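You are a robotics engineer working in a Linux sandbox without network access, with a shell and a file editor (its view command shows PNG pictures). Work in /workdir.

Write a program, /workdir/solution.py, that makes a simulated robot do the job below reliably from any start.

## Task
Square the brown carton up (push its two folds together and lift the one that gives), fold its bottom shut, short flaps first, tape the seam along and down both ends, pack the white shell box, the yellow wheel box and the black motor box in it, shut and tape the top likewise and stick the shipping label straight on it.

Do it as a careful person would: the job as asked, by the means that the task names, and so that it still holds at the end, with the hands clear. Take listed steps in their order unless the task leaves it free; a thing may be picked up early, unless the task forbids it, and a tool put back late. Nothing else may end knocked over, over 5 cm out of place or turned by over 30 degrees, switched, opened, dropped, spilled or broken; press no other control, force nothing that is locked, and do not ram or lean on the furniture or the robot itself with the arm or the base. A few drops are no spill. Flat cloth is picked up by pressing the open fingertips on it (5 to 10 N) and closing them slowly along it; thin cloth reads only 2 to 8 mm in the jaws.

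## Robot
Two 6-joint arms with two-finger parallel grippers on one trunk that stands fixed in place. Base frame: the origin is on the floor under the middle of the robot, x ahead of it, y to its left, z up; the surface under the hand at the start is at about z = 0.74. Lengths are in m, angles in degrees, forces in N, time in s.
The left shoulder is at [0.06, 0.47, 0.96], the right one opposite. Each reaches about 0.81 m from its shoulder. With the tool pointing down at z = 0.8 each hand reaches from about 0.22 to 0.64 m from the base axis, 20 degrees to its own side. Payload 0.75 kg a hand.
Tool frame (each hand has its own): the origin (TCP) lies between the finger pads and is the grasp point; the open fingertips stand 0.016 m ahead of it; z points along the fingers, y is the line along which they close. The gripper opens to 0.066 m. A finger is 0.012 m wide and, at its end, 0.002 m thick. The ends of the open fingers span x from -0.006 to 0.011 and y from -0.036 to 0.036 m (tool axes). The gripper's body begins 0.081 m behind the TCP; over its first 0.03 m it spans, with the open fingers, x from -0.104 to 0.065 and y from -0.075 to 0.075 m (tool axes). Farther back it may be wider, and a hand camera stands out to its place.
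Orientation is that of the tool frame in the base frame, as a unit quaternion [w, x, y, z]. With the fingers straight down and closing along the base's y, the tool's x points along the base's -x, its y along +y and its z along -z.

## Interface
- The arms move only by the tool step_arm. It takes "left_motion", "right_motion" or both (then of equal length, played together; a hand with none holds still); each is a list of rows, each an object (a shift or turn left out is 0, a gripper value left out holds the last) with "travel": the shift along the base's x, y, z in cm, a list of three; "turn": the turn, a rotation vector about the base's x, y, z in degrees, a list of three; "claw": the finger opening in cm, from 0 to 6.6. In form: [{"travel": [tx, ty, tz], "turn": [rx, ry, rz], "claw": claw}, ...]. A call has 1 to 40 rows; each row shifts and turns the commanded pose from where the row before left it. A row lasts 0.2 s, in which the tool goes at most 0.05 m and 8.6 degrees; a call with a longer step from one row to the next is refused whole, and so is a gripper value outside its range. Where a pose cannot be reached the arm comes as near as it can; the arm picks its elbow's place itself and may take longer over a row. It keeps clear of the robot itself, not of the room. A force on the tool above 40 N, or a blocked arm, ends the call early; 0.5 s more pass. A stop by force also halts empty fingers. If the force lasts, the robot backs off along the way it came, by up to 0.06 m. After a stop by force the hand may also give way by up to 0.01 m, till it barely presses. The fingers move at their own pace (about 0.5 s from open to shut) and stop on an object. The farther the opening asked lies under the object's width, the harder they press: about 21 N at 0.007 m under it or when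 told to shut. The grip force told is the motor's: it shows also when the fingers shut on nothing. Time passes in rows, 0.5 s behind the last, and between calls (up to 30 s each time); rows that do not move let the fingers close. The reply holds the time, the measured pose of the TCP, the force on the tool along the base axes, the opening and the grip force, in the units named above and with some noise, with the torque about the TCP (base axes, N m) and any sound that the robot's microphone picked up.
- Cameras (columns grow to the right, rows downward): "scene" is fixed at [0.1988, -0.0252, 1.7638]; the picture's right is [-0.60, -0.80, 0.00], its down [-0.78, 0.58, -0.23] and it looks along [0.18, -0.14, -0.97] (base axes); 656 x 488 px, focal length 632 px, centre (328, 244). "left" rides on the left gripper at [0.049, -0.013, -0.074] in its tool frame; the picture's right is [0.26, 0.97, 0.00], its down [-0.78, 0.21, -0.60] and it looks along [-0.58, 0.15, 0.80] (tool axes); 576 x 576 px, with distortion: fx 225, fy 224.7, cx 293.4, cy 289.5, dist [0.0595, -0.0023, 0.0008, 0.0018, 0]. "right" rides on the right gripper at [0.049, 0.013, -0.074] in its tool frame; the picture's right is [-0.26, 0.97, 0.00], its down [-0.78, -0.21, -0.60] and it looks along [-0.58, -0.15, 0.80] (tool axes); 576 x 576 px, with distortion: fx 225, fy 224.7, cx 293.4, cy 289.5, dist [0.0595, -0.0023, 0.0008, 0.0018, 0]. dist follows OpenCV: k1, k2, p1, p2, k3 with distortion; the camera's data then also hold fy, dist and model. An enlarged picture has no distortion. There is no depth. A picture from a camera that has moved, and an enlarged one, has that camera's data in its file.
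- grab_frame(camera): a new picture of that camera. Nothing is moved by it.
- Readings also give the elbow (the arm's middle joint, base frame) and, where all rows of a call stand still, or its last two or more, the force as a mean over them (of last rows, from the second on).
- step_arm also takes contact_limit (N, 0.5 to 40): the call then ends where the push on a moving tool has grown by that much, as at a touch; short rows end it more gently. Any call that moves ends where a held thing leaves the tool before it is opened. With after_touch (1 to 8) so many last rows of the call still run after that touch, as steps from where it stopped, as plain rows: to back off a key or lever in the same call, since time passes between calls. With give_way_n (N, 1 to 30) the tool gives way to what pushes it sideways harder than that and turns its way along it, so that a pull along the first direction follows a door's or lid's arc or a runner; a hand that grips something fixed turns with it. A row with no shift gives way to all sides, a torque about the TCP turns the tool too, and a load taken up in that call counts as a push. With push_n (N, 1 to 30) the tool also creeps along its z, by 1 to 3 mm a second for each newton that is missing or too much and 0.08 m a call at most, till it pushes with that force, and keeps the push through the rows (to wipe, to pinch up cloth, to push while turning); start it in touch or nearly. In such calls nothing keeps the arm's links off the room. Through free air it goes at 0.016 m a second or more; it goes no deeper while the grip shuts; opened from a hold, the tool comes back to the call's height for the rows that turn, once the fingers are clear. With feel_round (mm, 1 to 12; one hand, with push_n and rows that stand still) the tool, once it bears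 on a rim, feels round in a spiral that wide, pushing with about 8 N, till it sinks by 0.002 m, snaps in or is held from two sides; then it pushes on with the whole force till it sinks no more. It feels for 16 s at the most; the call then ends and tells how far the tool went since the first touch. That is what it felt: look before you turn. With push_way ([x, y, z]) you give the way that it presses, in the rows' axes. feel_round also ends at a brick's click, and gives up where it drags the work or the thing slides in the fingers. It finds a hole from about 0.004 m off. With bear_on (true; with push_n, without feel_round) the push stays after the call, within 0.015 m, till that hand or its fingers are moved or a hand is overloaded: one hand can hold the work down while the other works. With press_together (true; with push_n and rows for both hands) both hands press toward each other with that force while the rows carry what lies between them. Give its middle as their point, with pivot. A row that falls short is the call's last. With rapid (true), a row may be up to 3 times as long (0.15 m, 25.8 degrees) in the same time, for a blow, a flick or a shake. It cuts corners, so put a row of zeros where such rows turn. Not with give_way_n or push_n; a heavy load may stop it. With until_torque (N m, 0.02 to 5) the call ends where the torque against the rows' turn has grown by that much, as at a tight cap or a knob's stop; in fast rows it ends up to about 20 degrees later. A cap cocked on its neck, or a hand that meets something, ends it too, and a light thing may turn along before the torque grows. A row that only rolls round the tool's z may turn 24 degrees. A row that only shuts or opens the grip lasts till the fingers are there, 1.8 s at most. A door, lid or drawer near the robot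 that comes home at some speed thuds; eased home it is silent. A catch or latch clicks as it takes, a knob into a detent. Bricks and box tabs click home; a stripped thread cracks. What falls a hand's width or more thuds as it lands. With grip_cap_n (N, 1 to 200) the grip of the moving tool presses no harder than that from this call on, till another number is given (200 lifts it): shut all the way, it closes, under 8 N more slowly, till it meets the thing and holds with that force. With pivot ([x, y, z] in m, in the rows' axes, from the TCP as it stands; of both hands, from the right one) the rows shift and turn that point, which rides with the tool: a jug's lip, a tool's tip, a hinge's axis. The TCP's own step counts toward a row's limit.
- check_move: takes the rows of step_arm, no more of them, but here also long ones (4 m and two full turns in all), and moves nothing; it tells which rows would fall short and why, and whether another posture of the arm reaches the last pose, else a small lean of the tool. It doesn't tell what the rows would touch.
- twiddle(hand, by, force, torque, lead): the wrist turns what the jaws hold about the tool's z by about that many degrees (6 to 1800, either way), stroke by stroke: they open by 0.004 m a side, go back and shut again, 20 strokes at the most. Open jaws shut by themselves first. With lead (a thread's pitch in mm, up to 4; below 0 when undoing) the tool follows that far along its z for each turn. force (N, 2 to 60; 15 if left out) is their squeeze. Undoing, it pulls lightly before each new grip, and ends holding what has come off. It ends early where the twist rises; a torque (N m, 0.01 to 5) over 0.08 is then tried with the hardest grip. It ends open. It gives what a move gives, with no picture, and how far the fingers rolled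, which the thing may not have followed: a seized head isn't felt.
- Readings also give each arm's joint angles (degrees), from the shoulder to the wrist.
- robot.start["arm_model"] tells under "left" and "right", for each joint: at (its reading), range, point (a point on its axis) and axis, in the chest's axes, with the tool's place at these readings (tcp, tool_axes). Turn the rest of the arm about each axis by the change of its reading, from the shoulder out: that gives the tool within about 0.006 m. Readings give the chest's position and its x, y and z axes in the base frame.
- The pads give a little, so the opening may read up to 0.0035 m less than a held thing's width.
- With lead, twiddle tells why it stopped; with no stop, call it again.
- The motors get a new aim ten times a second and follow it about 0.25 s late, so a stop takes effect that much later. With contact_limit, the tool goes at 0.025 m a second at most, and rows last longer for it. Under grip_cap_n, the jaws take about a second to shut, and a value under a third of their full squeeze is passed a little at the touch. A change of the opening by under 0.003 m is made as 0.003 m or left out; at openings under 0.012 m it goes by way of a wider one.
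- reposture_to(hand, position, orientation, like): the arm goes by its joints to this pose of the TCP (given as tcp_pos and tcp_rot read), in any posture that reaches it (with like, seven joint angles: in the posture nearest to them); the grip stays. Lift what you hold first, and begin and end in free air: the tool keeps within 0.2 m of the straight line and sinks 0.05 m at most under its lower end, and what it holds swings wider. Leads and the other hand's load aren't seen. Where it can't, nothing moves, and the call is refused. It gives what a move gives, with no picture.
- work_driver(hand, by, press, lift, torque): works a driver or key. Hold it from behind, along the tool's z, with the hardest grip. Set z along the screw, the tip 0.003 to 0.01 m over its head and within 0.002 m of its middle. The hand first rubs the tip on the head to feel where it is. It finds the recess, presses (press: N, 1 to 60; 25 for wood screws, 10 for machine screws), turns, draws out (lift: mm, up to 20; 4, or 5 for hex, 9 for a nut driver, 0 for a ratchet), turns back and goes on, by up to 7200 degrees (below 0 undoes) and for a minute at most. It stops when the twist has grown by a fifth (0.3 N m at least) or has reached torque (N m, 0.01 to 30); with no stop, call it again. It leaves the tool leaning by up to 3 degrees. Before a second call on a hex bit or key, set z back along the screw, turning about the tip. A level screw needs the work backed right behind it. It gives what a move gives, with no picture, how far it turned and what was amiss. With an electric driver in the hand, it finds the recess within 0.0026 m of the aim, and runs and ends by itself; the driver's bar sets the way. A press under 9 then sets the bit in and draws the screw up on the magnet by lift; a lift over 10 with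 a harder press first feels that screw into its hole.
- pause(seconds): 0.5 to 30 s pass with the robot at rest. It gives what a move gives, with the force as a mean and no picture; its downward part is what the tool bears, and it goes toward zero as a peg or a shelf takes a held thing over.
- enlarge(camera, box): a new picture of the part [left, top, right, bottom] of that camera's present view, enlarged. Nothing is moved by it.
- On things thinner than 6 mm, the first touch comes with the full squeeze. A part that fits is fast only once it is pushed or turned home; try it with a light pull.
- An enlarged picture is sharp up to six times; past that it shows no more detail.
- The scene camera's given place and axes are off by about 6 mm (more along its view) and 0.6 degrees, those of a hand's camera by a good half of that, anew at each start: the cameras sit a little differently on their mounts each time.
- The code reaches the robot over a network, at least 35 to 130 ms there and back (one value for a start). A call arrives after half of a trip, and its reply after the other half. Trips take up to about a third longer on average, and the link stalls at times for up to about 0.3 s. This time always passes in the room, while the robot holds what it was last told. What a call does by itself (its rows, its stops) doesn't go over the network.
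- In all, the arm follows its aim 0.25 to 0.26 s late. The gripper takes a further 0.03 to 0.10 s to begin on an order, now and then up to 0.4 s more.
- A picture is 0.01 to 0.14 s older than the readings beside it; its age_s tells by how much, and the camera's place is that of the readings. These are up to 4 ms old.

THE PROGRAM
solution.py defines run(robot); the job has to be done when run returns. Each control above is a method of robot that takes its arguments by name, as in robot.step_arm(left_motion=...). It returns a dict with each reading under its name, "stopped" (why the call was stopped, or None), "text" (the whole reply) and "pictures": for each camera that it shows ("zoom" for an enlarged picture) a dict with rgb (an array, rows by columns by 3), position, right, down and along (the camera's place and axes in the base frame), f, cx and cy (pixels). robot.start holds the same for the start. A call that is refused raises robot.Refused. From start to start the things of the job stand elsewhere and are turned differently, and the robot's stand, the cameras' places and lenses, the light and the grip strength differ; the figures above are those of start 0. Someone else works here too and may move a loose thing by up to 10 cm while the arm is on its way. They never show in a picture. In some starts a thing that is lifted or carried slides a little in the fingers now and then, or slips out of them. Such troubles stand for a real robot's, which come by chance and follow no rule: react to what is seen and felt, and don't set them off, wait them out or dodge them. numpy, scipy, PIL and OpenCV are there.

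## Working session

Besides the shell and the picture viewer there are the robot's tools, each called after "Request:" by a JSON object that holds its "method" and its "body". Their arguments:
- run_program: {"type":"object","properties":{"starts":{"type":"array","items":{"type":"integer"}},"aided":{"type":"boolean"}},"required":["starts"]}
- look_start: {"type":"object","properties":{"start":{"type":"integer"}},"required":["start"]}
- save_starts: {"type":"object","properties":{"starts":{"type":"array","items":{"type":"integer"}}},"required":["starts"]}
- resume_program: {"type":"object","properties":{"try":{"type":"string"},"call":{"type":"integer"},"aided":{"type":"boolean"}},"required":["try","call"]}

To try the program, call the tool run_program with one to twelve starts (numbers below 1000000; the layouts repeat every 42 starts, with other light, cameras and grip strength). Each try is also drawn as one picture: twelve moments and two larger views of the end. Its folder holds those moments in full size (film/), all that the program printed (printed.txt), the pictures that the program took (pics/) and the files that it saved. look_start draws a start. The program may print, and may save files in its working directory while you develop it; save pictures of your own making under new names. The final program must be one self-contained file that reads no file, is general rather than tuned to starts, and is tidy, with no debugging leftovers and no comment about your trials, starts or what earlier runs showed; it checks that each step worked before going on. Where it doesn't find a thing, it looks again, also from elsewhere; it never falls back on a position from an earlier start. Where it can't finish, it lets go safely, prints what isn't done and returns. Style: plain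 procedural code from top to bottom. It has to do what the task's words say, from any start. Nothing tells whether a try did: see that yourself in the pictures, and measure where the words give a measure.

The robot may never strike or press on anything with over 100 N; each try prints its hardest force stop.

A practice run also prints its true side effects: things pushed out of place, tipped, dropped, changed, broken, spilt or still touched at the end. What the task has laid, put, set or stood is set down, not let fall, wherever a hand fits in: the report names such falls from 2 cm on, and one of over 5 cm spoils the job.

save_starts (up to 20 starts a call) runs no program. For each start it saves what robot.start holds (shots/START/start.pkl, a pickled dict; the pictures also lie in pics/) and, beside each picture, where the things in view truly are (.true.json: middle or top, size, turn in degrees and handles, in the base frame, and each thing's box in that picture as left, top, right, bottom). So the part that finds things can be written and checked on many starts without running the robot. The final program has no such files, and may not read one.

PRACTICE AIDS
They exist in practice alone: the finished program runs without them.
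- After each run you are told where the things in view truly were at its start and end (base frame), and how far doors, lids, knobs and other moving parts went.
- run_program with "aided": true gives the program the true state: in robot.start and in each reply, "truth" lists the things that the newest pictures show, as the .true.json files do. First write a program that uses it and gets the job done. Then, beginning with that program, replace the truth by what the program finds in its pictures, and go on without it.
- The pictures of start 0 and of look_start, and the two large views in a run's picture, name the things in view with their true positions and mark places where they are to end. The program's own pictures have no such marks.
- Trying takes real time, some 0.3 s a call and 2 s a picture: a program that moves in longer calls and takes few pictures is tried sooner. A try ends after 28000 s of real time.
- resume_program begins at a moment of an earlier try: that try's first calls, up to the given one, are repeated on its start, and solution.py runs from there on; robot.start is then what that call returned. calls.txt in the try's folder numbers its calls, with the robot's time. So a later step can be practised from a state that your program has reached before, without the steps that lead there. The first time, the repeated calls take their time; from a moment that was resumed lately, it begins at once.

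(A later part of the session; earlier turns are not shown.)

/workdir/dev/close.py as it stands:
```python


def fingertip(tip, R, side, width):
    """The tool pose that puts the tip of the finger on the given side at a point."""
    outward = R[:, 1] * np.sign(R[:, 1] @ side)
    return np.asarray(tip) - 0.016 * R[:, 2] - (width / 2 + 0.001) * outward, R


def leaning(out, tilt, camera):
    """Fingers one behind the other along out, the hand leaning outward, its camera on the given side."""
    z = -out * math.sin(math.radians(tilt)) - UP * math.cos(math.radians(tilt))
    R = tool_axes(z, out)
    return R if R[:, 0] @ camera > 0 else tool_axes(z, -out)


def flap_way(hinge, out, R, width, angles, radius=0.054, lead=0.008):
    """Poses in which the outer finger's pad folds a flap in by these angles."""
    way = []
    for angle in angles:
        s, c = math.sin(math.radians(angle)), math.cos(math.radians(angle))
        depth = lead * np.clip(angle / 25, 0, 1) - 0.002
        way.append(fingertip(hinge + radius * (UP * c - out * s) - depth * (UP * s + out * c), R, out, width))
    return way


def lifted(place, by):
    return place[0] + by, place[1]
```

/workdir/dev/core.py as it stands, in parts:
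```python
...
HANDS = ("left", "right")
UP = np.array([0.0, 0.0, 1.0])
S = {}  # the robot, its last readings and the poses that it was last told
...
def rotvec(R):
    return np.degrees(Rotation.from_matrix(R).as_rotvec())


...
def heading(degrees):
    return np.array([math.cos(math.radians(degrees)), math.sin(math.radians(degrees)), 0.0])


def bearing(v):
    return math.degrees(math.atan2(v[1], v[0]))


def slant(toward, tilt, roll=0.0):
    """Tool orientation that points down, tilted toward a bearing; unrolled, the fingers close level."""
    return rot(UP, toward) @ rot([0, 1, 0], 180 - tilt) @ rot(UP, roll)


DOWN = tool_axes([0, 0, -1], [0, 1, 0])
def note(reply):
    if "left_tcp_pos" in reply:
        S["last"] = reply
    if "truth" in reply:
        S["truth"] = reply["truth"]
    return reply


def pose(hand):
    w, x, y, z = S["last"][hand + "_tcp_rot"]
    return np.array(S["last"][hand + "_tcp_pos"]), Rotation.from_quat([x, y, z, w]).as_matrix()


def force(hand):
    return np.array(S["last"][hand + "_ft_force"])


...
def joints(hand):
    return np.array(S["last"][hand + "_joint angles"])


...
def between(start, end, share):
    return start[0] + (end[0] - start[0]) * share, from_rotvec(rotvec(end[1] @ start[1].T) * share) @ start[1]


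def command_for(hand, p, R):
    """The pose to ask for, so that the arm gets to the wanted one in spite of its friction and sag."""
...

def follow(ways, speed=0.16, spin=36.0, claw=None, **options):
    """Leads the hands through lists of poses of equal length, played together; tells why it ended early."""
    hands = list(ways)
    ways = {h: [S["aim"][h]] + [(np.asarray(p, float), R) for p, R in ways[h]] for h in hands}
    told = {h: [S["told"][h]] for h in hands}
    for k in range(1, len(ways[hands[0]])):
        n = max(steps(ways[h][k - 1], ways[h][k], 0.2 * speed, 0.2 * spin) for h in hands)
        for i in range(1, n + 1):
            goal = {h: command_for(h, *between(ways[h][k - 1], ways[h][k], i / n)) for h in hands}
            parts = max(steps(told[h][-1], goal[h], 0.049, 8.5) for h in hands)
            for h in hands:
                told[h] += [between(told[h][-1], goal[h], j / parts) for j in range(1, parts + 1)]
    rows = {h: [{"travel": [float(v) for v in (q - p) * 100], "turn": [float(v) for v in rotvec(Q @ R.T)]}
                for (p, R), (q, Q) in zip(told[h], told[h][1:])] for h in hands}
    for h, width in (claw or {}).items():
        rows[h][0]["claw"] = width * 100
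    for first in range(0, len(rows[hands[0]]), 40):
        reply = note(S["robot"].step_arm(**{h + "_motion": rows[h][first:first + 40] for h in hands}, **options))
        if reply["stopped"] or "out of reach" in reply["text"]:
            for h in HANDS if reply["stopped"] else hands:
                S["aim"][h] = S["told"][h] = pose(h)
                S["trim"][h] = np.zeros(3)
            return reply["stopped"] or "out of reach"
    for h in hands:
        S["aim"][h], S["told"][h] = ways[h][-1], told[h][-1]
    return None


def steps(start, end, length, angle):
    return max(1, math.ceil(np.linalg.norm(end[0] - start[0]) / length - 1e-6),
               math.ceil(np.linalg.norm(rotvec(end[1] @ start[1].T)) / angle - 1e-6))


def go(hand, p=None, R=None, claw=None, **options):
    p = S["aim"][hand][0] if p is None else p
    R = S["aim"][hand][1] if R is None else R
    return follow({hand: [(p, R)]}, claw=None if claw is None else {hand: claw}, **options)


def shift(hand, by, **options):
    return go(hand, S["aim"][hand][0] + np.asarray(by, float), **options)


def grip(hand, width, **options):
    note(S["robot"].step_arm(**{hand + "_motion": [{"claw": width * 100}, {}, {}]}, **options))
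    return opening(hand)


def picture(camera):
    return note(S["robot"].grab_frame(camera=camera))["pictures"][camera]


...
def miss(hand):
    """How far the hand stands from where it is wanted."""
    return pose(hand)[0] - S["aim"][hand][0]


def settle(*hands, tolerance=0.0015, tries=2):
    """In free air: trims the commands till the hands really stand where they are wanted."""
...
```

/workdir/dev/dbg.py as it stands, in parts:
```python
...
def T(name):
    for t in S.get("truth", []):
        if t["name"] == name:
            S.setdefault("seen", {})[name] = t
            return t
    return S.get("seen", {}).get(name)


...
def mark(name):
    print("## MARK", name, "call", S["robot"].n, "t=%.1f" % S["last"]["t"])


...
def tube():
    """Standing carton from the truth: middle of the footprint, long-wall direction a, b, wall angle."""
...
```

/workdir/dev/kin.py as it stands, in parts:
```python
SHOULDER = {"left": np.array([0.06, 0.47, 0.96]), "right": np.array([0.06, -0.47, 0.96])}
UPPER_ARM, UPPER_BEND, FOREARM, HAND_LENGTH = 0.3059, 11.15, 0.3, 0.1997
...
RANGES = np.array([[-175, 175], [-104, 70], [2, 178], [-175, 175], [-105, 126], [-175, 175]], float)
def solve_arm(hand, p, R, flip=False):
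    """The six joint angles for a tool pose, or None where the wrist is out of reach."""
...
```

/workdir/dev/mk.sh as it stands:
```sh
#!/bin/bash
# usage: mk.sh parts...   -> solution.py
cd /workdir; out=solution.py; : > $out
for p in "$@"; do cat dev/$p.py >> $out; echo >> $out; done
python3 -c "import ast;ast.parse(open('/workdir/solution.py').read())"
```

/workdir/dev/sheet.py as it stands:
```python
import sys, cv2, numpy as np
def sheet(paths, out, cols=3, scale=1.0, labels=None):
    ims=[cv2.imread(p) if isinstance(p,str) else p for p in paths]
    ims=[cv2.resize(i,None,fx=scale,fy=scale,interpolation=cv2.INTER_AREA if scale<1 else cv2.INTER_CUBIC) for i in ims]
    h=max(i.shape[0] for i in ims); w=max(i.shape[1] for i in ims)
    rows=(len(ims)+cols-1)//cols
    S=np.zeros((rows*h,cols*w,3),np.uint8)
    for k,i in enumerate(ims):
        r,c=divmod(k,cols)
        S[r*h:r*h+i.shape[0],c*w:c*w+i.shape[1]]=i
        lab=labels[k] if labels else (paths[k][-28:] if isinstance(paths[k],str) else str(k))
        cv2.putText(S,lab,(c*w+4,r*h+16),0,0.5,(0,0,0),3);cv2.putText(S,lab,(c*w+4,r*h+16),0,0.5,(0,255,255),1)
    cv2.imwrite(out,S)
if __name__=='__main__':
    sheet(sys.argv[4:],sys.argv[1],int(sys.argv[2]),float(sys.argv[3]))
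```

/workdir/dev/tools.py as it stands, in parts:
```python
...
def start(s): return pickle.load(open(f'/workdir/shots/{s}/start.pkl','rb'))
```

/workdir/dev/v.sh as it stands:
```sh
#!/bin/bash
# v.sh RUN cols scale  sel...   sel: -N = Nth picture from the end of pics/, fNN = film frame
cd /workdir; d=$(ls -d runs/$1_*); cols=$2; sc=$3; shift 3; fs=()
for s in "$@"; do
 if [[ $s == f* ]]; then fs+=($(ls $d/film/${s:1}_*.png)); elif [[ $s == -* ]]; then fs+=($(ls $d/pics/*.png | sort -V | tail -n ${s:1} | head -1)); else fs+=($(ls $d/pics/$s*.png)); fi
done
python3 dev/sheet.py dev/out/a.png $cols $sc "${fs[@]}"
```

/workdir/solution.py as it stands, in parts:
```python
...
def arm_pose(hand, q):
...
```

```bash
cd /workdir; cat > dev/geo.py <<'EOF'
# offline geometry: hand point cloud, boxes, clearances
import sys; sys.path.insert(0,'/workdir/dev')
for _f in ("core","kin","close"): exec(open('/workdir/dev/%s.py'%_f).read())
np.set_printoptions(precision=3, suppress=True, linewidth=200)
def sd(x): return math.sin(math.radians(x))
def cd(x): return math.cos(math.radians(x))
def boxpts(lo,hi,step=0.005):
    ax=[np.linspace(l,h,max(2,int((h-l)/step)+1)) for l,h in zip(lo,hi)]
    G=np.stack(np.meshgrid(*ax,indexing='ij'),-1).reshape(-1,3)
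    return G[np.any((G==np.array(lo))|(G==np.array(hi)),1)]
def hand_parts(hand,width):
    parts={}
    for s,n in((1,'f+'),(-1,'f-')):
        tip=[];body=[]
        for b in np.arange(0,0.0881,0.004):
            k=min(b/0.06,1); hw=0.006+0.021*k; yo=width/2+0.002+0.022*k; yi=width/2+(0 if b<0.028 else min(0.012,(b-0.028)*0.35))
            for x in np.linspace(-hw,hw,7):
                for y in (yi,(yi+yo)/2,yo): (tip if b<0.013 else body).append([x+0.002*(1-k),s*y,0.016-b])
        parts['t'+n[1]]=np.array(tip); parts[n]=np.array(body)
    parts['rail']=boxpts([-.018,-.077,-.097],[.018,.077,-.072])
    cy=0.013 if hand=='right' else -0.013
    parts['cam']=boxpts([.046,cy-.013,-.088],[.072,cy+.013,-.064])
    parts['mount']=np.vstack([boxpts([-.105,-.023,-.15],[-.06,.023,-.102]),boxpts([-.06,-.02,-.15],[-.03,.02,-.125])])
    parts['body']=boxpts([-.035,-.04,-.22],[.03,.04,-.097],0.008)
    return parts
def sdist(P,box):
    c,A,h=box; d=np.abs((P-c)@A)-h
    return np.linalg.norm(np.maximum(d,0),axis=1)+np.minimum(d.max(1),0)
def carton_boxes(C,X,ang,height=0.101):
    """ang: dict flap -> angle; flaps 'n','f' (short at -X,+X), 'l','r' (long at +Y,-Y)"""
    Y=np.cross(UP,X); B={}
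    for n,o,t,dist,half,L in(('n',-X,Y,.108,.068,.069),('f',X,Y,.108,.068,.069),('l',Y,X,.072,.108,.076),('r',-Y,X,.072,.108,.076)):
        B['W'+n]=(C+o*dist-UP*height/2,np.column_stack([t,o,UP]),np.array([half+.003,.00175,height/2]))
        a=ang.get(n,0); d=UP*cd(a)-o*sd(a)
        B['F'+n]=(C+o*dist+d*L/2,np.column_stack([t,np.cross(d,t),d]),np.array([half,.00175,L/2]))
    B['table']=(np.array([.5,0,.64]),np.eye(3),np.array([1,1,.1]))
    B['plat']=(np.array([-.02,0,.80]),np.eye(3),np.array([.2,.6,.03]))
    return B
def clear(hand,p,R,width,B,lim=0.012):
    out=[]
    for n,Pts in hand_parts(hand,width).items():
        W=p+Pts@R.T
        for bn,b in B.items():
            d=sdist(W,b).min()
            if d<lim: out.append("%s/%s=%.0f"%(n,bn,d*1000))
    return " ".join(out)
def J(hand,p,R,flip=False):
    q=solve_arm(hand,np.asarray(p,float),R,flip)
    span=np.linalg.norm(np.asarray(p)-HAND_LENGTH*R[:,2]-SHOULDER[hand])
    if q is None: return "none %.3f"%span
    ok=np.all(q>RANGES[:,0]+3) and np.all(q<RANGES[:,1]-3) and abs(q[4])>15 and span<0.592
    return "%s %.3f%s"%(np.round(q).astype(int),span,"" if ok else " XXX")
def hands_gap(a,wa,b,wb):
    from scipy.spatial import cKDTree
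    A=np.vstack(list(hand_parts('left',wa).values()))@a[1].T+a[0]; Bp=np.vstack(list(hand_parts('right',wb).values()))@b[1].T+b[0]
    return cKDTree(A).query(Bp)[0].min()
EOF
cat > dev/t.py <<'EOF'
from geo import *
for cx,cy,brg in ((0.40,-0.10,-45),(0.32,-0.14,-45),(0.40,-0.05,-35)):
    X=heading(brg);Y=np.cross(UP,X);C=np.array([cx,cy,0.917]); print("==",cx,cy,brg)
    for cam in (1,-1):
        R=leaning(X,28,cam*Y)
        for a in (0,98):
            p,_=flap_way(C+0.108*X-0.0*Y,X,R,0.04,[a])[0]; print(" R pad cam",cam,a,J('right',p,R))
    R=leaning(-X,28,Y)
    for a in (0,98):
        p,_=flap_way(C-0.108*X,-X,R,0.04,[a])[0]; print(" L pad",a,J('left',p,R))
    for s in (1,-1):
      for psi,w,al in ((35,.066,0),(75,.05,38)):
        R=slant(brg,50,s*psi); up=R[:,1]*np.sign(R[:,1]@UP); side=np.sign(up@Y)
        p,_=fingertip(C-0.063*X+side*0.032*Y,R,-UP,w)
        print(" L straddle side",side,psi,J('left',p,R),clear('left',p,R,w,carton_boxes(C,X,{'n':90,'f':90,'l' if side>0 else 'r':al})))
EOF
cd dev; python3 t.py
```

```text
== 0.4 -0.1 -45
 R pad cam 1 0 [ 26  38  50  27 101 164] 0.571
 R pad cam 1 98 [ 32  36  67  27  85 163] 0.535
 R pad cam -1 0 [ 26  38  50  27 101 -16] 0.571
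 R pad cam -1 98 [ 32  36  67  27  85 -17] 0.535
 L pad 0 [ 65  25  72 -11  57 -66] 0.524
 L pad 98 [ 63  39  61 -10  54 -68] 0.550
 L straddle side 1.0 35 [ 59  24  94 -39  16  12] 0.454 t+/Fl=8 f+/Fl=5 t-/Fn=-2 f-/Wn=5 f-/Fn=-2 rail/Fl=5
 L straddle side 1.0 75 [ 61  25  91 -40  19 -26] 0.463 t+/Fl=-2 f+/Fl=0 t-/Fn=-2 f-/Wn=10 f-/Fn=1 f-/Fl=-0
 L straddle side -1.0 35 [ 72  31  82 -47  29  97] 0.495 t+/Fn=-2 f+/Wn=5 f+/Fn=-2 t-/Fr=8 f-/Fr=5 rail/Fr=5
 L straddle side -1.0 75 [ 70  30  83 -45  27 134] 0.490 t+/Fn=-2 f+/Wn=10 f+/Fn=1 f+/Fr=-0 t-/Fr=-2 f-/Fr=0
== 0.32 -0.14 -45
 R pad cam 1 0 [ 26  17  84  26  89 158] 0.489
 R pad cam 1 98 [ 33  19  95  28  74 158] 0.450
 R pad cam -1 0 [ 26  17  84  26  89 -22] 0.489
 R pad cam -1 98 [ 33  19  95  28  74 -22] 0.450
 L pad 0 [ 75  27  68 -16  61 -55] 0.533
 L pad 98 [ 72  41  58 -15  57 -57] 0.556
 L straddle side 1.0 35 [ 70  24  94 -53  24  32] 0.455 t+/Fl=8 f+/Fl=5 t-/Fn=-2 f-/Wn=5 f-/Fn=-2 rail/Fl=5
 L straddle side 1.0 75 [ 72  26  90 -51  27  -9] 0.468 t+/Fl=-2 f+/Fl=0 t-/Fn=-2 f-/Wn=10 f-/Fn=1 f-/Fl=-0
 L straddle side -1.0 35 [ 83  35  74 -49  38 104] 0.516 t+/Fn=-2 f+/Wn=5 f+/Fn=-2 t-/Fr=8 f-/Fr=5 rail/Fr=5
 L straddle side -1.0 75 [ 80  33  77 -49  36 143] 0.508 t+/Fn=-2 f+/Wn=10 f+/Fn=1 f+/Fr=-0 t-/Fr=-2 f-/Fr=0
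== 0.4 -0.05 -35
 R pad cam 1 0 none 0.623
 R pad cam 1 98 [ 37  50  41  27  97 163] 0.585
 R pad cam -1 0 none 0.623
 R pad cam -1 98 [ 37  50  41  27  97 -17] 0.585
 L pad 0 [ 66  19  81 -17  56 -52] 0.495
 L pad 98 [ 63  31  74 -17  50 -54] 0.516
 L straddle side 1.0 35 [ 60  17 105 -61  22  41] 0.415 t+/Fl=8 f+/Fl=5 t-/Fn=-2 f-/Wn=5 f-/Fn=-2 rail/Fl=5
 L straddle side 1.0 75 [ 63  19 101 -59  25   0] 0.428 t+/Fl=-2 f+/Fl=0 t-/Fn=-2 f-/Wn=10 f-/Fn=1 f-/Fl=-0
 L straddle side -1.0 35 [ 74  28  87 -56  36 112] 0.477 t+/Fn=-2 f+/Wn=5 f+/Fn=-2 t-/Fr=8 f-/Fr=5 rail/Fr=5
 L straddle side -1.0 75 [ 71  26  90 -56  34 151] 0.468 t+/Fn=-2 f+/Wn=10 f+/Fn=1 f+/Fr=-0 t-/Fr=-2 f-/Fr=0
```

```bash
cd /workdir; cat >> dev/core.py <<'EOF'


def swing_way(hand, start, end, parts=8):
    """A straight way between two poses on which the wrist turns the way round that its joints allow."""
    q0, q1 = solve_arm(hand, *start), solve_arm(hand, *end)
    if q0 is None or q1 is None:
        return [between(start, end, (i + 1) / parts) for i in range(parts)]
    shares = np.arange(1, parts + 1) / parts
    return [(start[0] + (end[0] - start[0]) * s, arm_pose(hand, q0 + (q1 - q0) * s)[1]) for s in shares]


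def swing(goals, claw=None, **options):
    """Takes the hands through free air to these poses."""
    stopped = follow({h: swing_way(h, S["aim"][h], goal) for h, goal in goals.items()}, claw=claw, **options)
    if not stopped:
        settle(*goals)
    return stopped
EOF
cat >> dev/close.py <<'EOF'


def straddle(rim, along, side, reach, inset, roll, width, height, tilt=48):
    """Left hand from the near end: one fingertip on the short flap, the other outside the long flap on that side."""
    R = slant(bearing(along), tilt, roll * np.sign(np.cross(UP, along) @ side))
    return fingertip(rim + (reach - 0.108) * along + (0.072 - inset) * side + height * UP, R, -UP, width)
EOF
cat > dev/t.py <<'EOF'
from geo import *
cx,cy,brg=0.38,-0.10,-42
X=heading(brg);Y=np.cross(UP,X);C=np.array([cx,cy,0.917])
for a,tl in ((0,28),(30,28),(60,32),(80,40),(95,48)):
  for cam in (-1,):
    R=leaning(X,tl,cam*Y); p,_=flap_way(C+0.108*X-0.0*Y,X,R,0.04,[a],radius=0.05)[0]
    print("R",a,J('right',p,R),clear('right',p,R,0.04,carton_boxes(C,X,{'f':a})))
pr=(p,R)
print("R with l 50:",clear('right',p,R,0.04,carton_boxes(C,X,{'f':a,'l':50})))
for beta,psi,w,ins,al in ((55,35,.066,.04,0),(70,35,.066,.04,0),(92,35,.066,.04,0),(92,55,.066,.04,8),(92,70,.06,.042,22),(92,78,.05,.046,42),(92,78,.04,.05,52)):
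    r=0.04; p,R=straddle(C,X,Y,r*sd(beta),ins,psi,w,r*cd(beta)+0.002)
    print("L",beta,psi,J('left',p,R),clear('left',p,R,w,carton_boxes(C,X,{'n':beta,'f':90,'l':al})),"gap %.0f"%(1000*hands_gap((p,R),w,pr,0.04)))
EOF
cd dev; python3 t.py; cd ..; tail -30 runs/026_start31/solution.py; cat runs/026_start31/printed.txt | cut -c1-250 | tail -8
```

```text
R 0 [ 27  35  55  26  99 -19] 0.562 t-/Ff=-1 f-/Ff=7
R 30 [ 31  33  61  27  94 -17] 0.549 t-/Ff=-1 f-/Ff=5
R 60 [ 31  33  66  30  91 -19] 0.539 t-/Ff=0 f-/Ff=8
R 80 [ 29  36  67  37  92 -23] 0.536 t-/Ff=-2 f-/Ff=3 cam/Fr=2
R 95 [ 26  40  66  44  94 -27] 0.537 t-/Ff=-1 f-/Wf=7 f-/Ff=-1 cam/Fr=-2
R with l 50: f+/Fl=-1 t-/Ff=-1 f-/Wf=7 f-/Ff=-1 f-/Fl=10 rail/Fl=11 cam/Fr=-2
L 55 35 [ 63  18  96 -39  24  16] 0.447 t+/Fl=8 f+/Fl=6 t-/Fn=-2 gap 106
L 70 35 [ 62  20  96 -41  23  17] 0.448 t+/Fl=8 f+/Fl=5 t-/Fn=-2 f-/Fn=7 gap 101
L 92 35 [ 62  22  96 -44  22  21] 0.446 t+/Fl=8 f+/Fl=5 t-/Fn=-2 f-/Wn=6 f-/Fn=-1 rail/Fl=8 gap 101
L 92 55 [ 63  23  94 -42  24  -1] 0.456 t+/Fl=-1 f+/Fl=-2 t-/Fn=-2 f-/Wn=7 f-/Fn=0 rail/Fl=8 gap 89
L 92 70 [ 64  23  92 -42  25 -15] 0.461 t+/Fl=-2 f+/Fl=-2 t-/Fn=-2 f-/Wn=9 f-/Fn=2 f-/Fl=11 rail/Fl=11 gap 76
L 92 78 [ 66  24  92 -44  25 -21] 0.461 t+/Fl=-2 f+/Fl=-2 t-/Fn=-2 f-/Wn=11 f-/Fn=3 f-/Fl=2 gap 71
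L 92 78 [ 66  24  93 -46  25 -18] 0.459 t+/Fl=-2 f+/Fl=0 t-/Fn=-2 f-/Wn=11 f-/Fn=3 f-/Fl=-1 gap 74
    m = np.array(c["centre"]) + 0.0018 * b + 0.0715 * (a * cd(th) + b * sd(th))
    m[2] = 0.0
    return m, a, b, th

RESUME=64
SIDE={"left":-1,"right":1}
def overbend(top):
    m,a,b,th=tube()
    def Rr(h,th): return slant(bearing(-SIDE[h]*(a*sd(th)-b*cd(th))),20,90*SIDE[h])
    pt={h:m+SIDE[h]*0.108*a+0.974*UP for h in HANDS}
    follow({h:[(pt[h]+0.06*UP,Rr(h,th))] for h in HANDS},claw={h:0.06 for h in HANDS}); settle({h:pt[h]+0.06*UP for h in HANDS},0.003,1)
    follow({h:[(pt[h]+bias(h),Rr(h,th))] for h in HANDS},speed=0.1); settle(pt,0.003,2)
    claws(left=0,right=0); show("grip"); carton_state()
    for k in (100,120,top):
        follow({h:[(S["aim"][h][0],Rr(h,k))] for h in HANDS},spin=30); print(k,tube()[3],S["last"]["left_torque"][2],S["last"]["right_torque"][2],opening("left"),opening("right"))
    w=tube()[3]; carton_state()
    follow({h:[(S["aim"][h][0],Rr(h,92))] for h in HANDS},spin=30)
    claws(left=0.05,right=0.05)
    follow({h:[(S["aim"][h][0]+0.075*UP,S["aim"][h][1])] for h in HANDS})
    print("RESULT",top,w,tube()[3]); mark("bent")
def body():
    picture("scene")
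    c=T("brown carton"); a=rot(UP,-90)[:,0]; b=np.cross(UP,a)
    def R(t): return tool_axes(b*cd(t)-UP*sd(t),-(b*sd(t)+UP*cd(t)))
    go("right",[0.43,-0.09,1.02],R(92),speed=0.1)
    go("right",[0.43,-0.09,0.968],speed=0.05); carton_state()
    grip("right",0.04); shift("right",[0,0,0.08]); go("right",[0.38,-0.26,1.08],DOWN); picture("scene"); carton_state(); mark("standing")
    overbend(140)
    picture("scene")

     c=[0.283, -0.106, 0.867] yaw=-87.0 tilt=90 bW=117.1 bb=0.5 bt=1.7 fb=0.2 lW=62.9 lb=-9.2 lt=-1.3 rW=62.9 rb=-7.9 rt=-0.0
100 104.3 -0.22 -0.27 0.0038 0.0034
120 126.0 -0.15 -0.21 0.0034 0.0032
140 135.0 -0.67 -0.54 0.004 0.004
     c=[0.293, -0.19, 0.87] yaw=-90.0 tilt=91 bW=45.0 bb=0.5 fb=0.2 ft=-0.5 lW=135.0 lb=-12.8 lt=-1.3 rW=135.0 rb=-7.7 rt=-0.0
RESULT 140 135.0 86.9
## MARK bent call 82 t=133.2
## END call 83
```

```bash
cd /workdir; python3 - <<'EOF'
s=open('dev/core.py').read()
a=s.index('def follow('); b=s.index('def steps(')
new='''def follow(ways, speed=0.16, spin=36.0, claw=None, **options):
    """Leads the hands through lists of poses (with an opening, if it is to change); tells why it ended early."""
    hands = list(ways)
    told = {h: [S["told"][h]] for h in hands}
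    widths = {h: {0: claw[h]} if h in (claw or {}) else {} for h in hands}
    at = {h: S["aim"][h] for h in hands}
    for places in zip(*ways.values()):
        ends = {h: (np.asarray(place[0], float), place[1]) for h, place in zip(hands, places)}
        widths = {h: {**widths[h], len(told[h]) - 1: place[2]} if len(place) > 2 else widths[h]
                  for h, place in zip(hands, places)}
        n = max(steps(at[h], ends[h], 0.2 * speed, 0.2 * spin) for h in hands)
        for i in range(1, n + 1):
            goal = {h: command_for(h, *between(at[h], ends[h], i / n)) for h in hands}
            parts = max(steps(told[h][-1], goal[h], 0.049, 8.5) for h in hands)
            for h in hands:
                told[h] += [between(told[h][-1], goal[h], j / parts) for j in range(1, parts + 1)]
        at = ends
    rows = {h: [{"travel": [float(v) for v in (q - p) * 100], "turn": [float(v) for v in rotvec(Q @ R.T)]}
                for (p, R), (q, Q) in zip(told[h], told[h][1:])] for h in hands}
    for h in hands:
        for k, width in widths[h].items():
            rows[h][k]["claw"] = float(width) * 100
    for first in range(0, len(rows[hands[0]]), 40):
        reply = note(S["robot"].step_arm(**{h + "_motion": rows[h][first:first + 40] for h in hands}, **options))
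        if reply["stopped"] or "out of reach" in reply["text"]:
            for h in HANDS if reply["stopped"] else hands:
                S["aim"][h] = S["told"][h] = pose(h)
                S["trim"][h] = np.zeros(3)
            return reply["stopped"] or "out of reach"
    for h in hands:
        S["aim"][h], S["told"][h] = at[h], told[h][-1]
    return None


'''
s=s[:a]+new+s[b:]
s=s.replace('''    stopped = follow({h: swing_way(h, S["aim"][h], goal) for h, goal in goals.items()}, claw=claw, **options)''','''    claw = {h: goal[2] for h, goal in goals.items() if len(goal) > 2}
    stopped = follow({h: swing_way(h, S["aim"][h], goal[:2]) for h, goal in goals.items()}, claw=claw, **options)''').replace("def swing(goals, claw=None, **options)","def swing(goals, **options)")
open('dev/core.py','w').write(s)
s=open('dev/close.py').read()
s=s.replace("(width / 2 + 0.001) * outward, R\n","(width / 2 + 0.001) * outward, R, width\n").replace("return place[0] + by, place[1]","return (place[0] + by, *place[1:])")
open('dev/close.py','w').write(s)
EOF
cat >> dev/dbg.py <<'EOF'


def sync(h,p,R):
    q=solve_arm(h,p,R); q0=joints(h)[[0,1,3,4,5,6]]
    w=Rotation.from_matrix(R).as_quat()
    note(S["robot"].reposture_to(hand=h,position=[float(v) for v in p],orientation=[float(v) for v in (w[3],w[0],w[1],w[2])],like=[float(v) for v in np.insert(q,2,0)]))
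    S["aim"][h]=S["told"][h]=(np.array(p),R); S["trim"][h]=np.zeros(3); S["bent"][h]=q; S["rub"][h]=np.sign(q-q0)


def st(t,hands=HANDS):
    print("%-9s"%t," ".join("%s e=%s F=%s"%(h[0],(miss(h)*1000).round().astype(int),force(h).round().astype(int)) for h in hands),end="")
    c=T("brown carton")
    if c is None: print(); return
    out=["c=%.3f,%.3f,%.3f y=%.0f t=%.0f"%(*c["centre"],c["yaw"],c["tilt"])]
    for n in FLAPS_SHOWN:
        f=T("brown carton "+n)
        if f and "now" in f and f in S["truth"]: out.append("%s=%.0f"%("".join(w[0] for w in n.split()[:2]),f["now"]))
    print(" |"," ".join(out))
FLAPS_SHOWN=["left wall","left bottom flap","right bottom flap","front bottom flap","back bottom flap"]
EOF
cat > dev/x.py <<'EOF'
RESUME=83
def body():
    picture("scene")
    m,a,b,th=tube()
    sync("left",np.array([0.33,0.16,1.07]),slant(-50,40)); sync("right",np.array([0.31,-0.28,1.07]),DOWN)
    R=leaning(-b,0,a); p=m-0.0735*b+0.98*UP
    swing({"right":(p+0.05*UP,R,0.04)}); go("right",p); grip("right",0.0)
    M=np.array([0.38,-0.10,0]); X=heading(-42); Y=np.cross(UP,X)
    shift("right",[0,0,0.012]); go("right",M-0.0735*Y+0.992*UP,leaning(-Y,0,X),spin=25,speed=0.08); shift("right",[0,0,-0.014]); grip("right",0.04)
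    go("right",M-0.09*Y+1.07*UP); picture("scene"); st("turned"); mark("turned")
    m,X,Y,th=tube(); rim=m+0.917*UP
    out={"left":-X,"right":X}; R={"left":leaning(-X,28,Y),"right":leaning(X,28,-Y)}
    def short(h,angs): return flap_way(rim+0.108*out[h]+(-0.01*Y if h=="left" else 0.01*Y),out[h],R[h],0.04,angs)
    swing({h:lifted(short(h,[-12])[0],0.05*UP) for h in HANDS}); st("above")
    follow({h:short(h,(-12,0,15,30,45,60,75,90,100)) for h in HANDS},speed=0.08); st("shorts")
    follow({h:[lifted(w,0.004*UP) for w in short(h,(80,60,45))]+[lifted(short(h,[45])[0],0.05*UP+0.02*out[h])] for h in HANDS}); st("off"); mark("creased")
    r=0.04
    RR=slant(bearing(-X),42)
    def both(beta,gap=0.0):
        e,hh=r*sd(beta)-gap*cd(beta),r*cd(beta)+0.002+gap*sd(beta)
        e2,h2=0.05*sd(beta)-gap*cd(beta),0.05*cd(beta)+0.002+gap*sd(beta)
        return straddle(rim,X,Y,e,0.04,25,0.066,hh),(rim+(0.108-e2)*X-0.015*Y+h2*UP-0.016*RR[:,2],RR,0.012)
    l,rr=both(50,0.075)
    swing({"left":lifted(l,0.03*UP),"right":lifted(rr,0.0*UP)}); follow({"left":[l],"right":[rr]}); st("ready")
    W=[both(50,0.01)]+[both(bb) for bb in (60,75,90)]+[both(90,-0.006)]
    follow({"left":[w[0] for w in W],"right":[w[1] for w in W]},speed=0.08); st("pressed"); picture("scene"); picture("right")
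    for psi,w,ins in ((50,.066,.04),(68,.06,.042),(78,.05,.046),(80,.042,.05)):
        follow({"left":[straddle(rim,X,Y,r,ins,psi,w,-0.004)]},speed=0.05,spin=25); st("roll %d"%psi)
    picture("scene"); picture("right"); mark("flap1")
EOF
dev/mk.sh core kin close dbg x
```

```text
(no output)
```

Request:
{"method": "resume_program", "body": {"try": "026_start31", "call": 83, "aided": true}}

```text
start 31: the program ran to its end; ended at 173 s after 29 calls; force stops 0; side effects: parcel left bottom is still touched; parcel back bottom is still touched; parcel right bottom is still touched; parcel front bottom is still touched; picture: runs/039_start31/film.png
truly, at the start (base frame, m): brown carton middle [0.342, -0.055, 0.742], turned -103.0 degrees; white shell box middle [0.509, 0.133, 0.774], turned -6.0 degrees; brown carton inside top [0.299, -0.045, 0.818], turned -103.0 degrees; yellow wheel box middle [0.314, 0.252, 0.755], turned -10.0 degrees; black motor box middle [0.267, 0.345, 0.758], turned -62.0 degrees; shipping label middle [0.466, 0.273, 0.815], turned -83.0 degrees; brown carton left wall middle [0.35, -0.02, 0.748], turned to 2.0 degrees (shut 90.0, open 0.0); brown carton left top flap middle [0.433, -0.039, 0.748], turned to 0.0 degrees (shut 90.0, open 0.0); brown carton front top flap middle [0.429, -0.074, 0.742], turned to 0.0 degrees (shut 90.0, open 0.0); brown carton left bottom flap middle [0.267, -0.002, 0.748], turned to 0.0 degrees (shut 90.0, open 0.0); brown carton front bottom flap middle [0.256, -0.035, 0.742], turned to 0.0 degrees (shut 90.0, open 0.0); brown carton back wall middle [0.31, -0.201, 0.751], turned to 178.0 degrees (shut 90.0, open 0.0); brown carton back top flap middle [0.396, -0.22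, 0.751], turned to 0.0 degrees (shut 90.0, open 0.0); brown carton back bottom flap middle [0.223, -0.182, 0.751], turned to 0.0 degrees (shut 90.0, open 0.0); label feeder middle [0.504, 0.278, 0.777], turned -83.0 degrees; red tape gun middle [0.389, -0.399, 0.769], turned 7.0 degrees
truly, at the end (base frame, m): brown carton middle [0.339, -0.156, 0.866], turned -39.0 degrees; white shell box middle [0.565, 0.133, 0.774], turned -10.0 degrees; brown carton inside top [0.387, -0.096, 0.911], turned -39.0 degrees; yellow wheel box middle [0.314, 0.252, 0.755], turned -10.0 degrees; black motor box middle [0.267, 0.345, 0.758], turned -62.0 degrees; shipping label middle [0.466, 0.273, 0.815], turned -83.0 degrees; brown carton right bottom flap middle [0.449, -0.144, 0.903], turned to 104.8 degrees (shut 90.0, open 0.0); brown carton back bottom flap middle [0.433, -0.049, 0.954], turned to 16.7 degrees (shut 90.0, open 0.0); brown carton left bottom flap middle [0.331, -0.053, 0.92], turned to 79.6 degrees (shut 90.0, open 0.0); brown carton right wall middle [0.477, -0.168, 0.866], turned to 87.3 degrees (shut 90.0, open 0.0); brown carton front bottom flap middle [0.336, -0.159, 0.955], turned to -6.5 degrees (shut 90.0, open 0.0); brown carton back wall middle [0.44, -0.041, 0.866], turned to 92.7 degrees (shut 90.0, open 0.0); brown carton left wall middle [0.303, -0.028, 0.866], turned to 87.3 degrees (shut 90.0, open 0.0); brown carton right top flap middle [0.477, -0.168, 0.781], turned to -0.0 degrees (shut 90.0, open 0.0); brown carton front top flap middle [0.338, -0.157, 0.778], turned to -1.9 degrees (shut 90.0, open 0.0); brown carton back top flap middle [0.44, -0.041, 0.778], turned to 1.3 degrees (shut 90.0, open 0.0)
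truly, parts that move: brown carton left wall turns from 90 (shut) to 0 (open) degrees: 2 at the start, 2 to 87.4 on the way, 87.3 at the end; brown carton left top flap turns from 90 (shut) to 0 (open) degrees: 0 at the start, -1.2 to 0 on the way, -1.2 at the end; brown carton front top flap turns from 90 (shut) to 0 (open) degrees: 0 at the start, -1.9 to 1.6 on the way, -1.9 at the end; brown carton left bottom flap turns from 90 (shut) to 0 (open) degrees: 0 at the start, 0 to 84.8 on the way, 79.6 at the end; brown carton front bottom flap turns from 90 (shut) to 0 (open) degrees: 0 at the start, -6.5 to 1.1 on the way, -6.5 at the end; brown carton back wall turns from 90 (shut) to 0 (open) degrees: 178 at the start, 92.6 to 178 on the way, 92.7 at the end; brown carton back top flap turns from 90 (shut) to 0 (open) degrees: 0 at the start, 0 to 1.6 on the way, 1.3 at the end; brown carton back bottom flap turns from 90 (shut) to 0 (open) degrees: 0 at the start, -1.5 to 16.7 on the way, 16.7 at the end
restored 028 call 84
turned    l e=[  1  -1 -13] F=[ 3 -1  0] r e=[ 1  0 -3] F=[ 0  0 -3] | c=0.332,-0.152,0.866 y=-39 t=90 lw=82 lb=0 rb=-1 fb=1 bb=0
## MARK turned call 96 t=149.9
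  !! call 97 right hand out of reach, approached as far as the arm can: row 16 (row 16: the arm is stretched; short by 0.007 m and 2.0 degrees)
above     l e=[0 0 0] F=[-3 10 -5] r e=[0 0 0] F=[-2  0  0] | c=0.332,-0.152,0.866 y=-39 t=90 lw=82 lb=0 rb=-1 fb=1 bb=0
shorts    l e=[ 1 -6 28] F=[ 2 -6  6] r e=[ 0  1 16] F=[-1  3  6] | c=0.335,-0.154,0.866 y=-39 t=90 lw=87 lb=78 rb=94 fb=-2 bb=-2
off       l e=[-3 -3  7] F=[ 0  2 -4] r e=[ 0  0 12] F=[-10  -5  -4] | c=0.338,-0.157,0.866 y=-39 t=90 lw=87 lb=38 rb=46 fb=-2 bb=-2
## MARK creased call 99 t=158.8
ready     l e=[0 1 3] F=[ 1 -1  4] r e=[-1  1  3] F=[-2 -1 -2] | c=0.338,-0.157,0.866 y=-39 t=90 lw=87 lb=38 rb=46 fb=-2 bb=-2
pressed   l e=[ 0 -2 15] F=[ 0 -3  7] r e=[-1  2  5] F=[2 1 6] | c=0.335,-0.156,0.866 y=-40 t=90 lw=87 lb=82 rb=103 fb=-2 bb=-2
roll 50   l e=[-2 -2 11] F=[-2  5  4] r e=[-1  2  5] F=[2 0 5] | c=0.335,-0.156,0.866 y=-40 t=90 lw=87 lb=85 rb=103 fb=-1 bb=3
roll 68   l e=[ 6  5 11] F=[-2 16  5] r e=[-1  1  5] F=[-2 -4  7] | c=0.335,-0.158,0.866 y=-40 t=90 lw=87 lb=84 rb=104 fb=-1 bb=11
roll 78   l e=[18 11 14] F=[ 0 20  5] r e=[-1  0  4] F=[-5 -8  6] | c=0.336,-0.159,0.866 y=-39 t=90 lw=87 lb=80 rb=104 fb=-3 bb=13
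roll 80   l e=[24 14 17] F=[ 6 12  7] r e=[-2 -1  4] F=[ -6 -10   6] | c=0.339,-0.156,0.866 y=-39 t=90 lw=87 lb=80 rb=105 fb=-6 bb=17
## MARK flap1 call 112 t=172.8
## END call 112
```

```bash
cd /workdir; python3 - <<'EOF'
s=open('dev/x.py').read()
a=s.index('    sync("left"'); b=s.index('    m,X,Y,th=tube(); rim')
s=s[:a]+s[b:]
s=s.replace("RESUME=83","RESUME=96").replace("lifted(short(h,[-12])[0],0.05*UP) for h in HANDS})","lifted(short(h,[-8])[0],0.03*UP-0.0*out[h]) for h in HANDS})").replace("(-12,0,15","(-8,0,15").replace('speed=0.08); st("shorts")','speed=0.08); st("shorts"); settle(*HANDS); st("shorts2"); S["trim"]={h:np.zeros(3) for h in HANDS}')
s=s.replace('speed=0.08); st("pressed")','speed=0.08); st("pressed"); settle("left"); st("pressed2")').replace("w,-0.004)","w,-0.005)")
open('dev/x.py','w').write(s)
EOF
cat > dev/dry.py <<'EOF'
# dry run of dev/x.py: checks the reach of every waypoint.   usage: dry.py cx cy bearing
import sys
src=open('/workdir/solution.py').read()
exec(src)
cx,cy,brg=[float(v) for v in sys.argv[1:4]]
def follow(ways,speed=0,spin=0,claw=None,**o):
    import inspect
    ln=[f.lineno for f in inspect.stack() if f.function=="body" or f.function.startswith("x_")]
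    for h,W in ways.items():
        at=S["aim"][h]; bad=None; q0=solve_arm(h,*at)
        for w in W:
            for s in (.25,.5,.75,1):
                p,R=between(at,(np.asarray(w[0],float),w[1]),s); q=solve_arm(h,p,R)
                span=np.linalg.norm(p-HAND_LENGTH*R[:,2]-SHOULDER[h])
                if q is None or span>0.592: bad="span %.3f"%span
                elif np.any(q<RANGES[:,0]+3) or np.any(q>RANGES[:,1]-3) or q[4]<12 or (q0 is not None and np.abs(q-q0).max()>100): bad="q %s"%q.round()
                q0=q
            at=(np.asarray(w[0],float),w[1])
        S["aim"][h]=at
        if bad: print("line",ln[0]-src[:src.index("RESUME=")].count("\n"),h,bad)
def nop(*a,**k): pass
settle=st=mark=picture=grip=claws=show=carton_state=zoom_at=nop
def sync(h,p,R): S["aim"][h]=(np.array(p),R)
def tube():
    X=heading(brg); return np.array([cx,cy,0]),X,np.cross(UP,X),90
S.update(aim={"left":(np.array([.33,.16,1.07]),slant(-50,40)),"right":(np.array([.33,-.26,1.07]),DOWN)},trim={h:np.zeros(3) for h in HANDS})
body()
EOF
dev/mk.sh core kin close dbg x; python3 dev/dry.py 0.38 -0.096 -39
```

```text
line 8 right span 0.596
line 9 right span 0.593
```

```bash
cd /workdir; sed -i 's/leaning(X,28,-Y)}/leaning(X,22,-Y)}/' dev/x.py; dev/mk.sh core kin close dbg x; python3 dev/dry.py 0.38 -0.096 -39
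```

```text
line 8 right span 0.592
```

Request:
{"method": "resume_program", "body": {"try": "039_start31", "call": 96, "aided": true}}

```text
start 31: the program ran to its end; ended at 179 s after 23 calls; force stops 0; side effects: parcel back bottom is still touched; parcel right bottom is still touched; parcel front bottom is still touched; picture: runs/040_start31/film.png
truly, at the start (base frame, m): brown carton middle [0.342, -0.055, 0.742], turned -103.0 degrees; white shell box middle [0.509, 0.133, 0.774], turned -6.0 degrees; brown carton inside top [0.299, -0.045, 0.818], turned -103.0 degrees; yellow wheel box middle [0.314, 0.252, 0.755], turned -10.0 degrees; black motor box middle [0.267, 0.345, 0.758], turned -62.0 degrees; shipping label middle [0.466, 0.273, 0.815], turned -83.0 degrees; brown carton left wall middle [0.35, -0.02, 0.748], turned to 2.0 degrees (shut 90.0, open 0.0); brown carton left top flap middle [0.433, -0.039, 0.748], turned to 0.0 degrees (shut 90.0, open 0.0); brown carton front top flap middle [0.429, -0.074, 0.742], turned to 0.0 degrees (shut 90.0, open 0.0); brown carton left bottom flap middle [0.267, -0.002, 0.748], turned to 0.0 degrees (shut 90.0, open 0.0); brown carton front bottom flap middle [0.256, -0.035, 0.742], turned to 0.0 degrees (shut 90.0, open 0.0); brown carton back wall middle [0.31, -0.201, 0.751], turned to 178.0 degrees (shut 90.0, open 0.0); brown carton back top flap middle [0.396, -0.22, 0.751], turned to 0.0 degrees (shut 90.0, open 0.0); brown carton back bottom flap middle [0.223, -0.182, 0.751], turned to 0.0 degrees (shut 90.0, open 0.0); label feeder middle [0.504, 0.278, 0.777], turned -83.0 degrees; red tape gun middle [0.389, -0.399, 0.769], turned 7.0 degrees
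truly, at the end (base frame, m): brown carton middle [0.34, -0.157, 0.866], turned -37.0 degrees; white shell box middle [0.565, 0.133, 0.774], turned -10.0 degrees; brown carton inside top [0.386, -0.096, 0.911], turned -37.0 degrees; yellow wheel box middle [0.314, 0.252, 0.755], turned -10.0 degrees; black motor box middle [0.267, 0.345, 0.758], turned -62.0 degrees; shipping label middle [0.466, 0.273, 0.815], turned -83.0 degrees; brown carton right bottom flap middle [0.45, -0.142, 0.902], turned to 107.5 degrees (shut 90.0, open 0.0); brown carton back bottom flap middle [0.43, -0.049, 0.953], turned to 20.0 degrees (shut 90.0, open 0.0); brown carton left bottom flap middle [0.329, -0.054, 0.908], turned to 97.7 degrees (shut 90.0, open 0.0); brown carton right wall middle [0.478, -0.165, 0.866], turned to 87.3 degrees (shut 90.0, open 0.0); brown carton front bottom flap middle [0.336, -0.162, 0.955], turned to -8.9 degrees (shut 90.0, open 0.0); brown carton back wall middle [0.438, -0.038, 0.866], turned to 92.7 degrees (shut 90.0, open 0.0); brown carton left wall middle [0.299, -0.03, 0.866], turned to 87.3 degrees (shut 90.0, open 0.0); brown carton right top flap middle [0.478, -0.165, 0.782], turned to -0.0 degrees (shut 90.0, open 0.0); brown carton front top flap middle [0.339, -0.158, 0.778], turned to -2.5 degrees (shut 90.0, open 0.0); brown carton back top flap middle [0.437, -0.039, 0.778], turned to 1.4 degrees (shut 90.0, open 0.0)
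truly, parts that move: brown carton left wall turns from 90 (shut) to 0 (open) degrees: 2 at the start, 2 to 87.7 on the way, 87.3 at the end; brown carton left top flap turns from 90 (shut) to 0 (open) degrees: 0 at the start, -1.2 to 0 on the way, -1.2 at the end; brown carton front top flap turns from 90 (shut) to 0 (open) degrees: 0 at the start, -2.5 to 2.8 on the way, -2.5 at the end; brown carton left bottom flap turns from 90 (shut) to 0 (open) degrees: 0 at the start, 0 to 110.2 on the way, 97.7 at the end; brown carton front bottom flap turns from 90 (shut) to 0 (open) degrees: 0 at the start, -8.9 to 1.1 on the way, -8.9 at the end; brown carton back wall turns from 90 (shut) to 0 (open) degrees: 178 at the start, 92.3 to 178 on the way, 92.7 at the end; brown carton back top flap turns from 90 (shut) to 0 (open) degrees: 0 at the start, -0.1 to 1.6 on the way, 1.4 at the end; brown carton back bottom flap turns from 90 (shut) to 0 (open) degrees: 0 at the start, -1.5 to 20 on the way, 20 at the end
restored 039 call 96
above     l e=[-1 -1 -2] F=[ 2 -9  2] r e=[-1 -1  6] F=[-12  -6  -4] | c=0.332,-0.152,0.866 y=-39 t=90 lw=82 lb=0 rb=-1 fb=1 bb=0
shorts    l e=[-1 -5 10] F=[ 1 -5  6] r e=[2 0 9] F=[1 1 6] | c=0.337,-0.158,0.866 y=-39 t=90 lw=88 lb=94 rb=101 fb=-1 bb=-2
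shorts2   l e=[ 1  2 -5] F=[  4 -11   2] r e=[ 0  0 -2] F=[3 1 5] | c=0.337,-0.158,0.866 y=-39 t=90 lw=88 lb=110 rb=112 fb=-1 bb=-2
off       l e=[-3 -2  3] F=[ 3 -8  1] r e=[-2  1  5] F=[-10  -5  -3] | c=0.336,-0.159,0.866 y=-39 t=90 lw=87 lb=57 rb=58 fb=-1 bb=-2
## MARK creased call 104 t=162.2
ready     l e=[0 1 5] F=[1 0 2] r e=[-1 -1  4] F=[3 1 2] | c=0.336,-0.159,0.866 y=-39 t=90 lw=87 lb=57 rb=58 fb=-1 bb=-2
pressed   l e=[ 2 -2  9] F=[ 0 -1  5] r e=[-1  0  6] F=[1 2 4] | c=0.335,-0.158,0.866 y=-39 t=90 lw=87 lb=90 rb=103 fb=-1 bb=-2
pressed2  l e=[-1 -1  0] F=[ 1 -3  5] r e=[-1  0  6] F=[1 0 5] | c=0.335,-0.158,0.866 y=-39 t=90 lw=87 lb=103 rb=104 fb=-1 bb=-2
roll 50   l e=[-3  0 -2] F=[-3  5  3] r e=[-1  0  5] F=[ 0 -1  4] | c=0.335,-0.158,0.866 y=-39 t=90 lw=87 lb=105 rb=104 fb=-1 bb=2
roll 68   l e=[4 7 0] F=[-2 13  4] r e=[ 0 -1  5] F=[-1 -4  9] | c=0.333,-0.163,0.866 y=-38 t=90 lw=87 lb=103 rb=104 fb=-0 bb=9
roll 78   l e=[14 13  1] F=[ 0 16  7] r e=[-1 -3  4] F=[-5 -8  5] | c=0.336,-0.161,0.866 y=-37 t=90 lw=87 lb=101 rb=106 fb=-5 bb=15
roll 80   l e=[20 16  3] F=[ 6 12  8] r e=[-1 -4  3] F=[-5 -7  5] | c=0.340,-0.157,0.866 y=-37 t=90 lw=87 lb=98 rb=107 fb=-9 bb=20
## MARK flap1 call 119 t=178.6
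## END call 119
```

```bash
cd /workdir; ls runs/040_start31/film runs/040_start31/pics | tr '\n' ' '; dev/v.sh 040 2 1 -4 -3 -2 -1
```

```text
runs/040_start31/film: 00_133s.png 01_140s.png 02_149s.png 03_149s.png 04_150s.png 05_150s.png 06_159s.png 07_168s.png 08_173s.png 09_173s.png 10_179s.png 11_179s.png  runs/040_start31/pics: 128_scene.json 128_scene.png 129_scene.json 129_scene.png 146_scene.json 146_scene.png 147_right.json 147_right.png 152_scene.json 152_scene.png 153_right.json 153_right.png 
```

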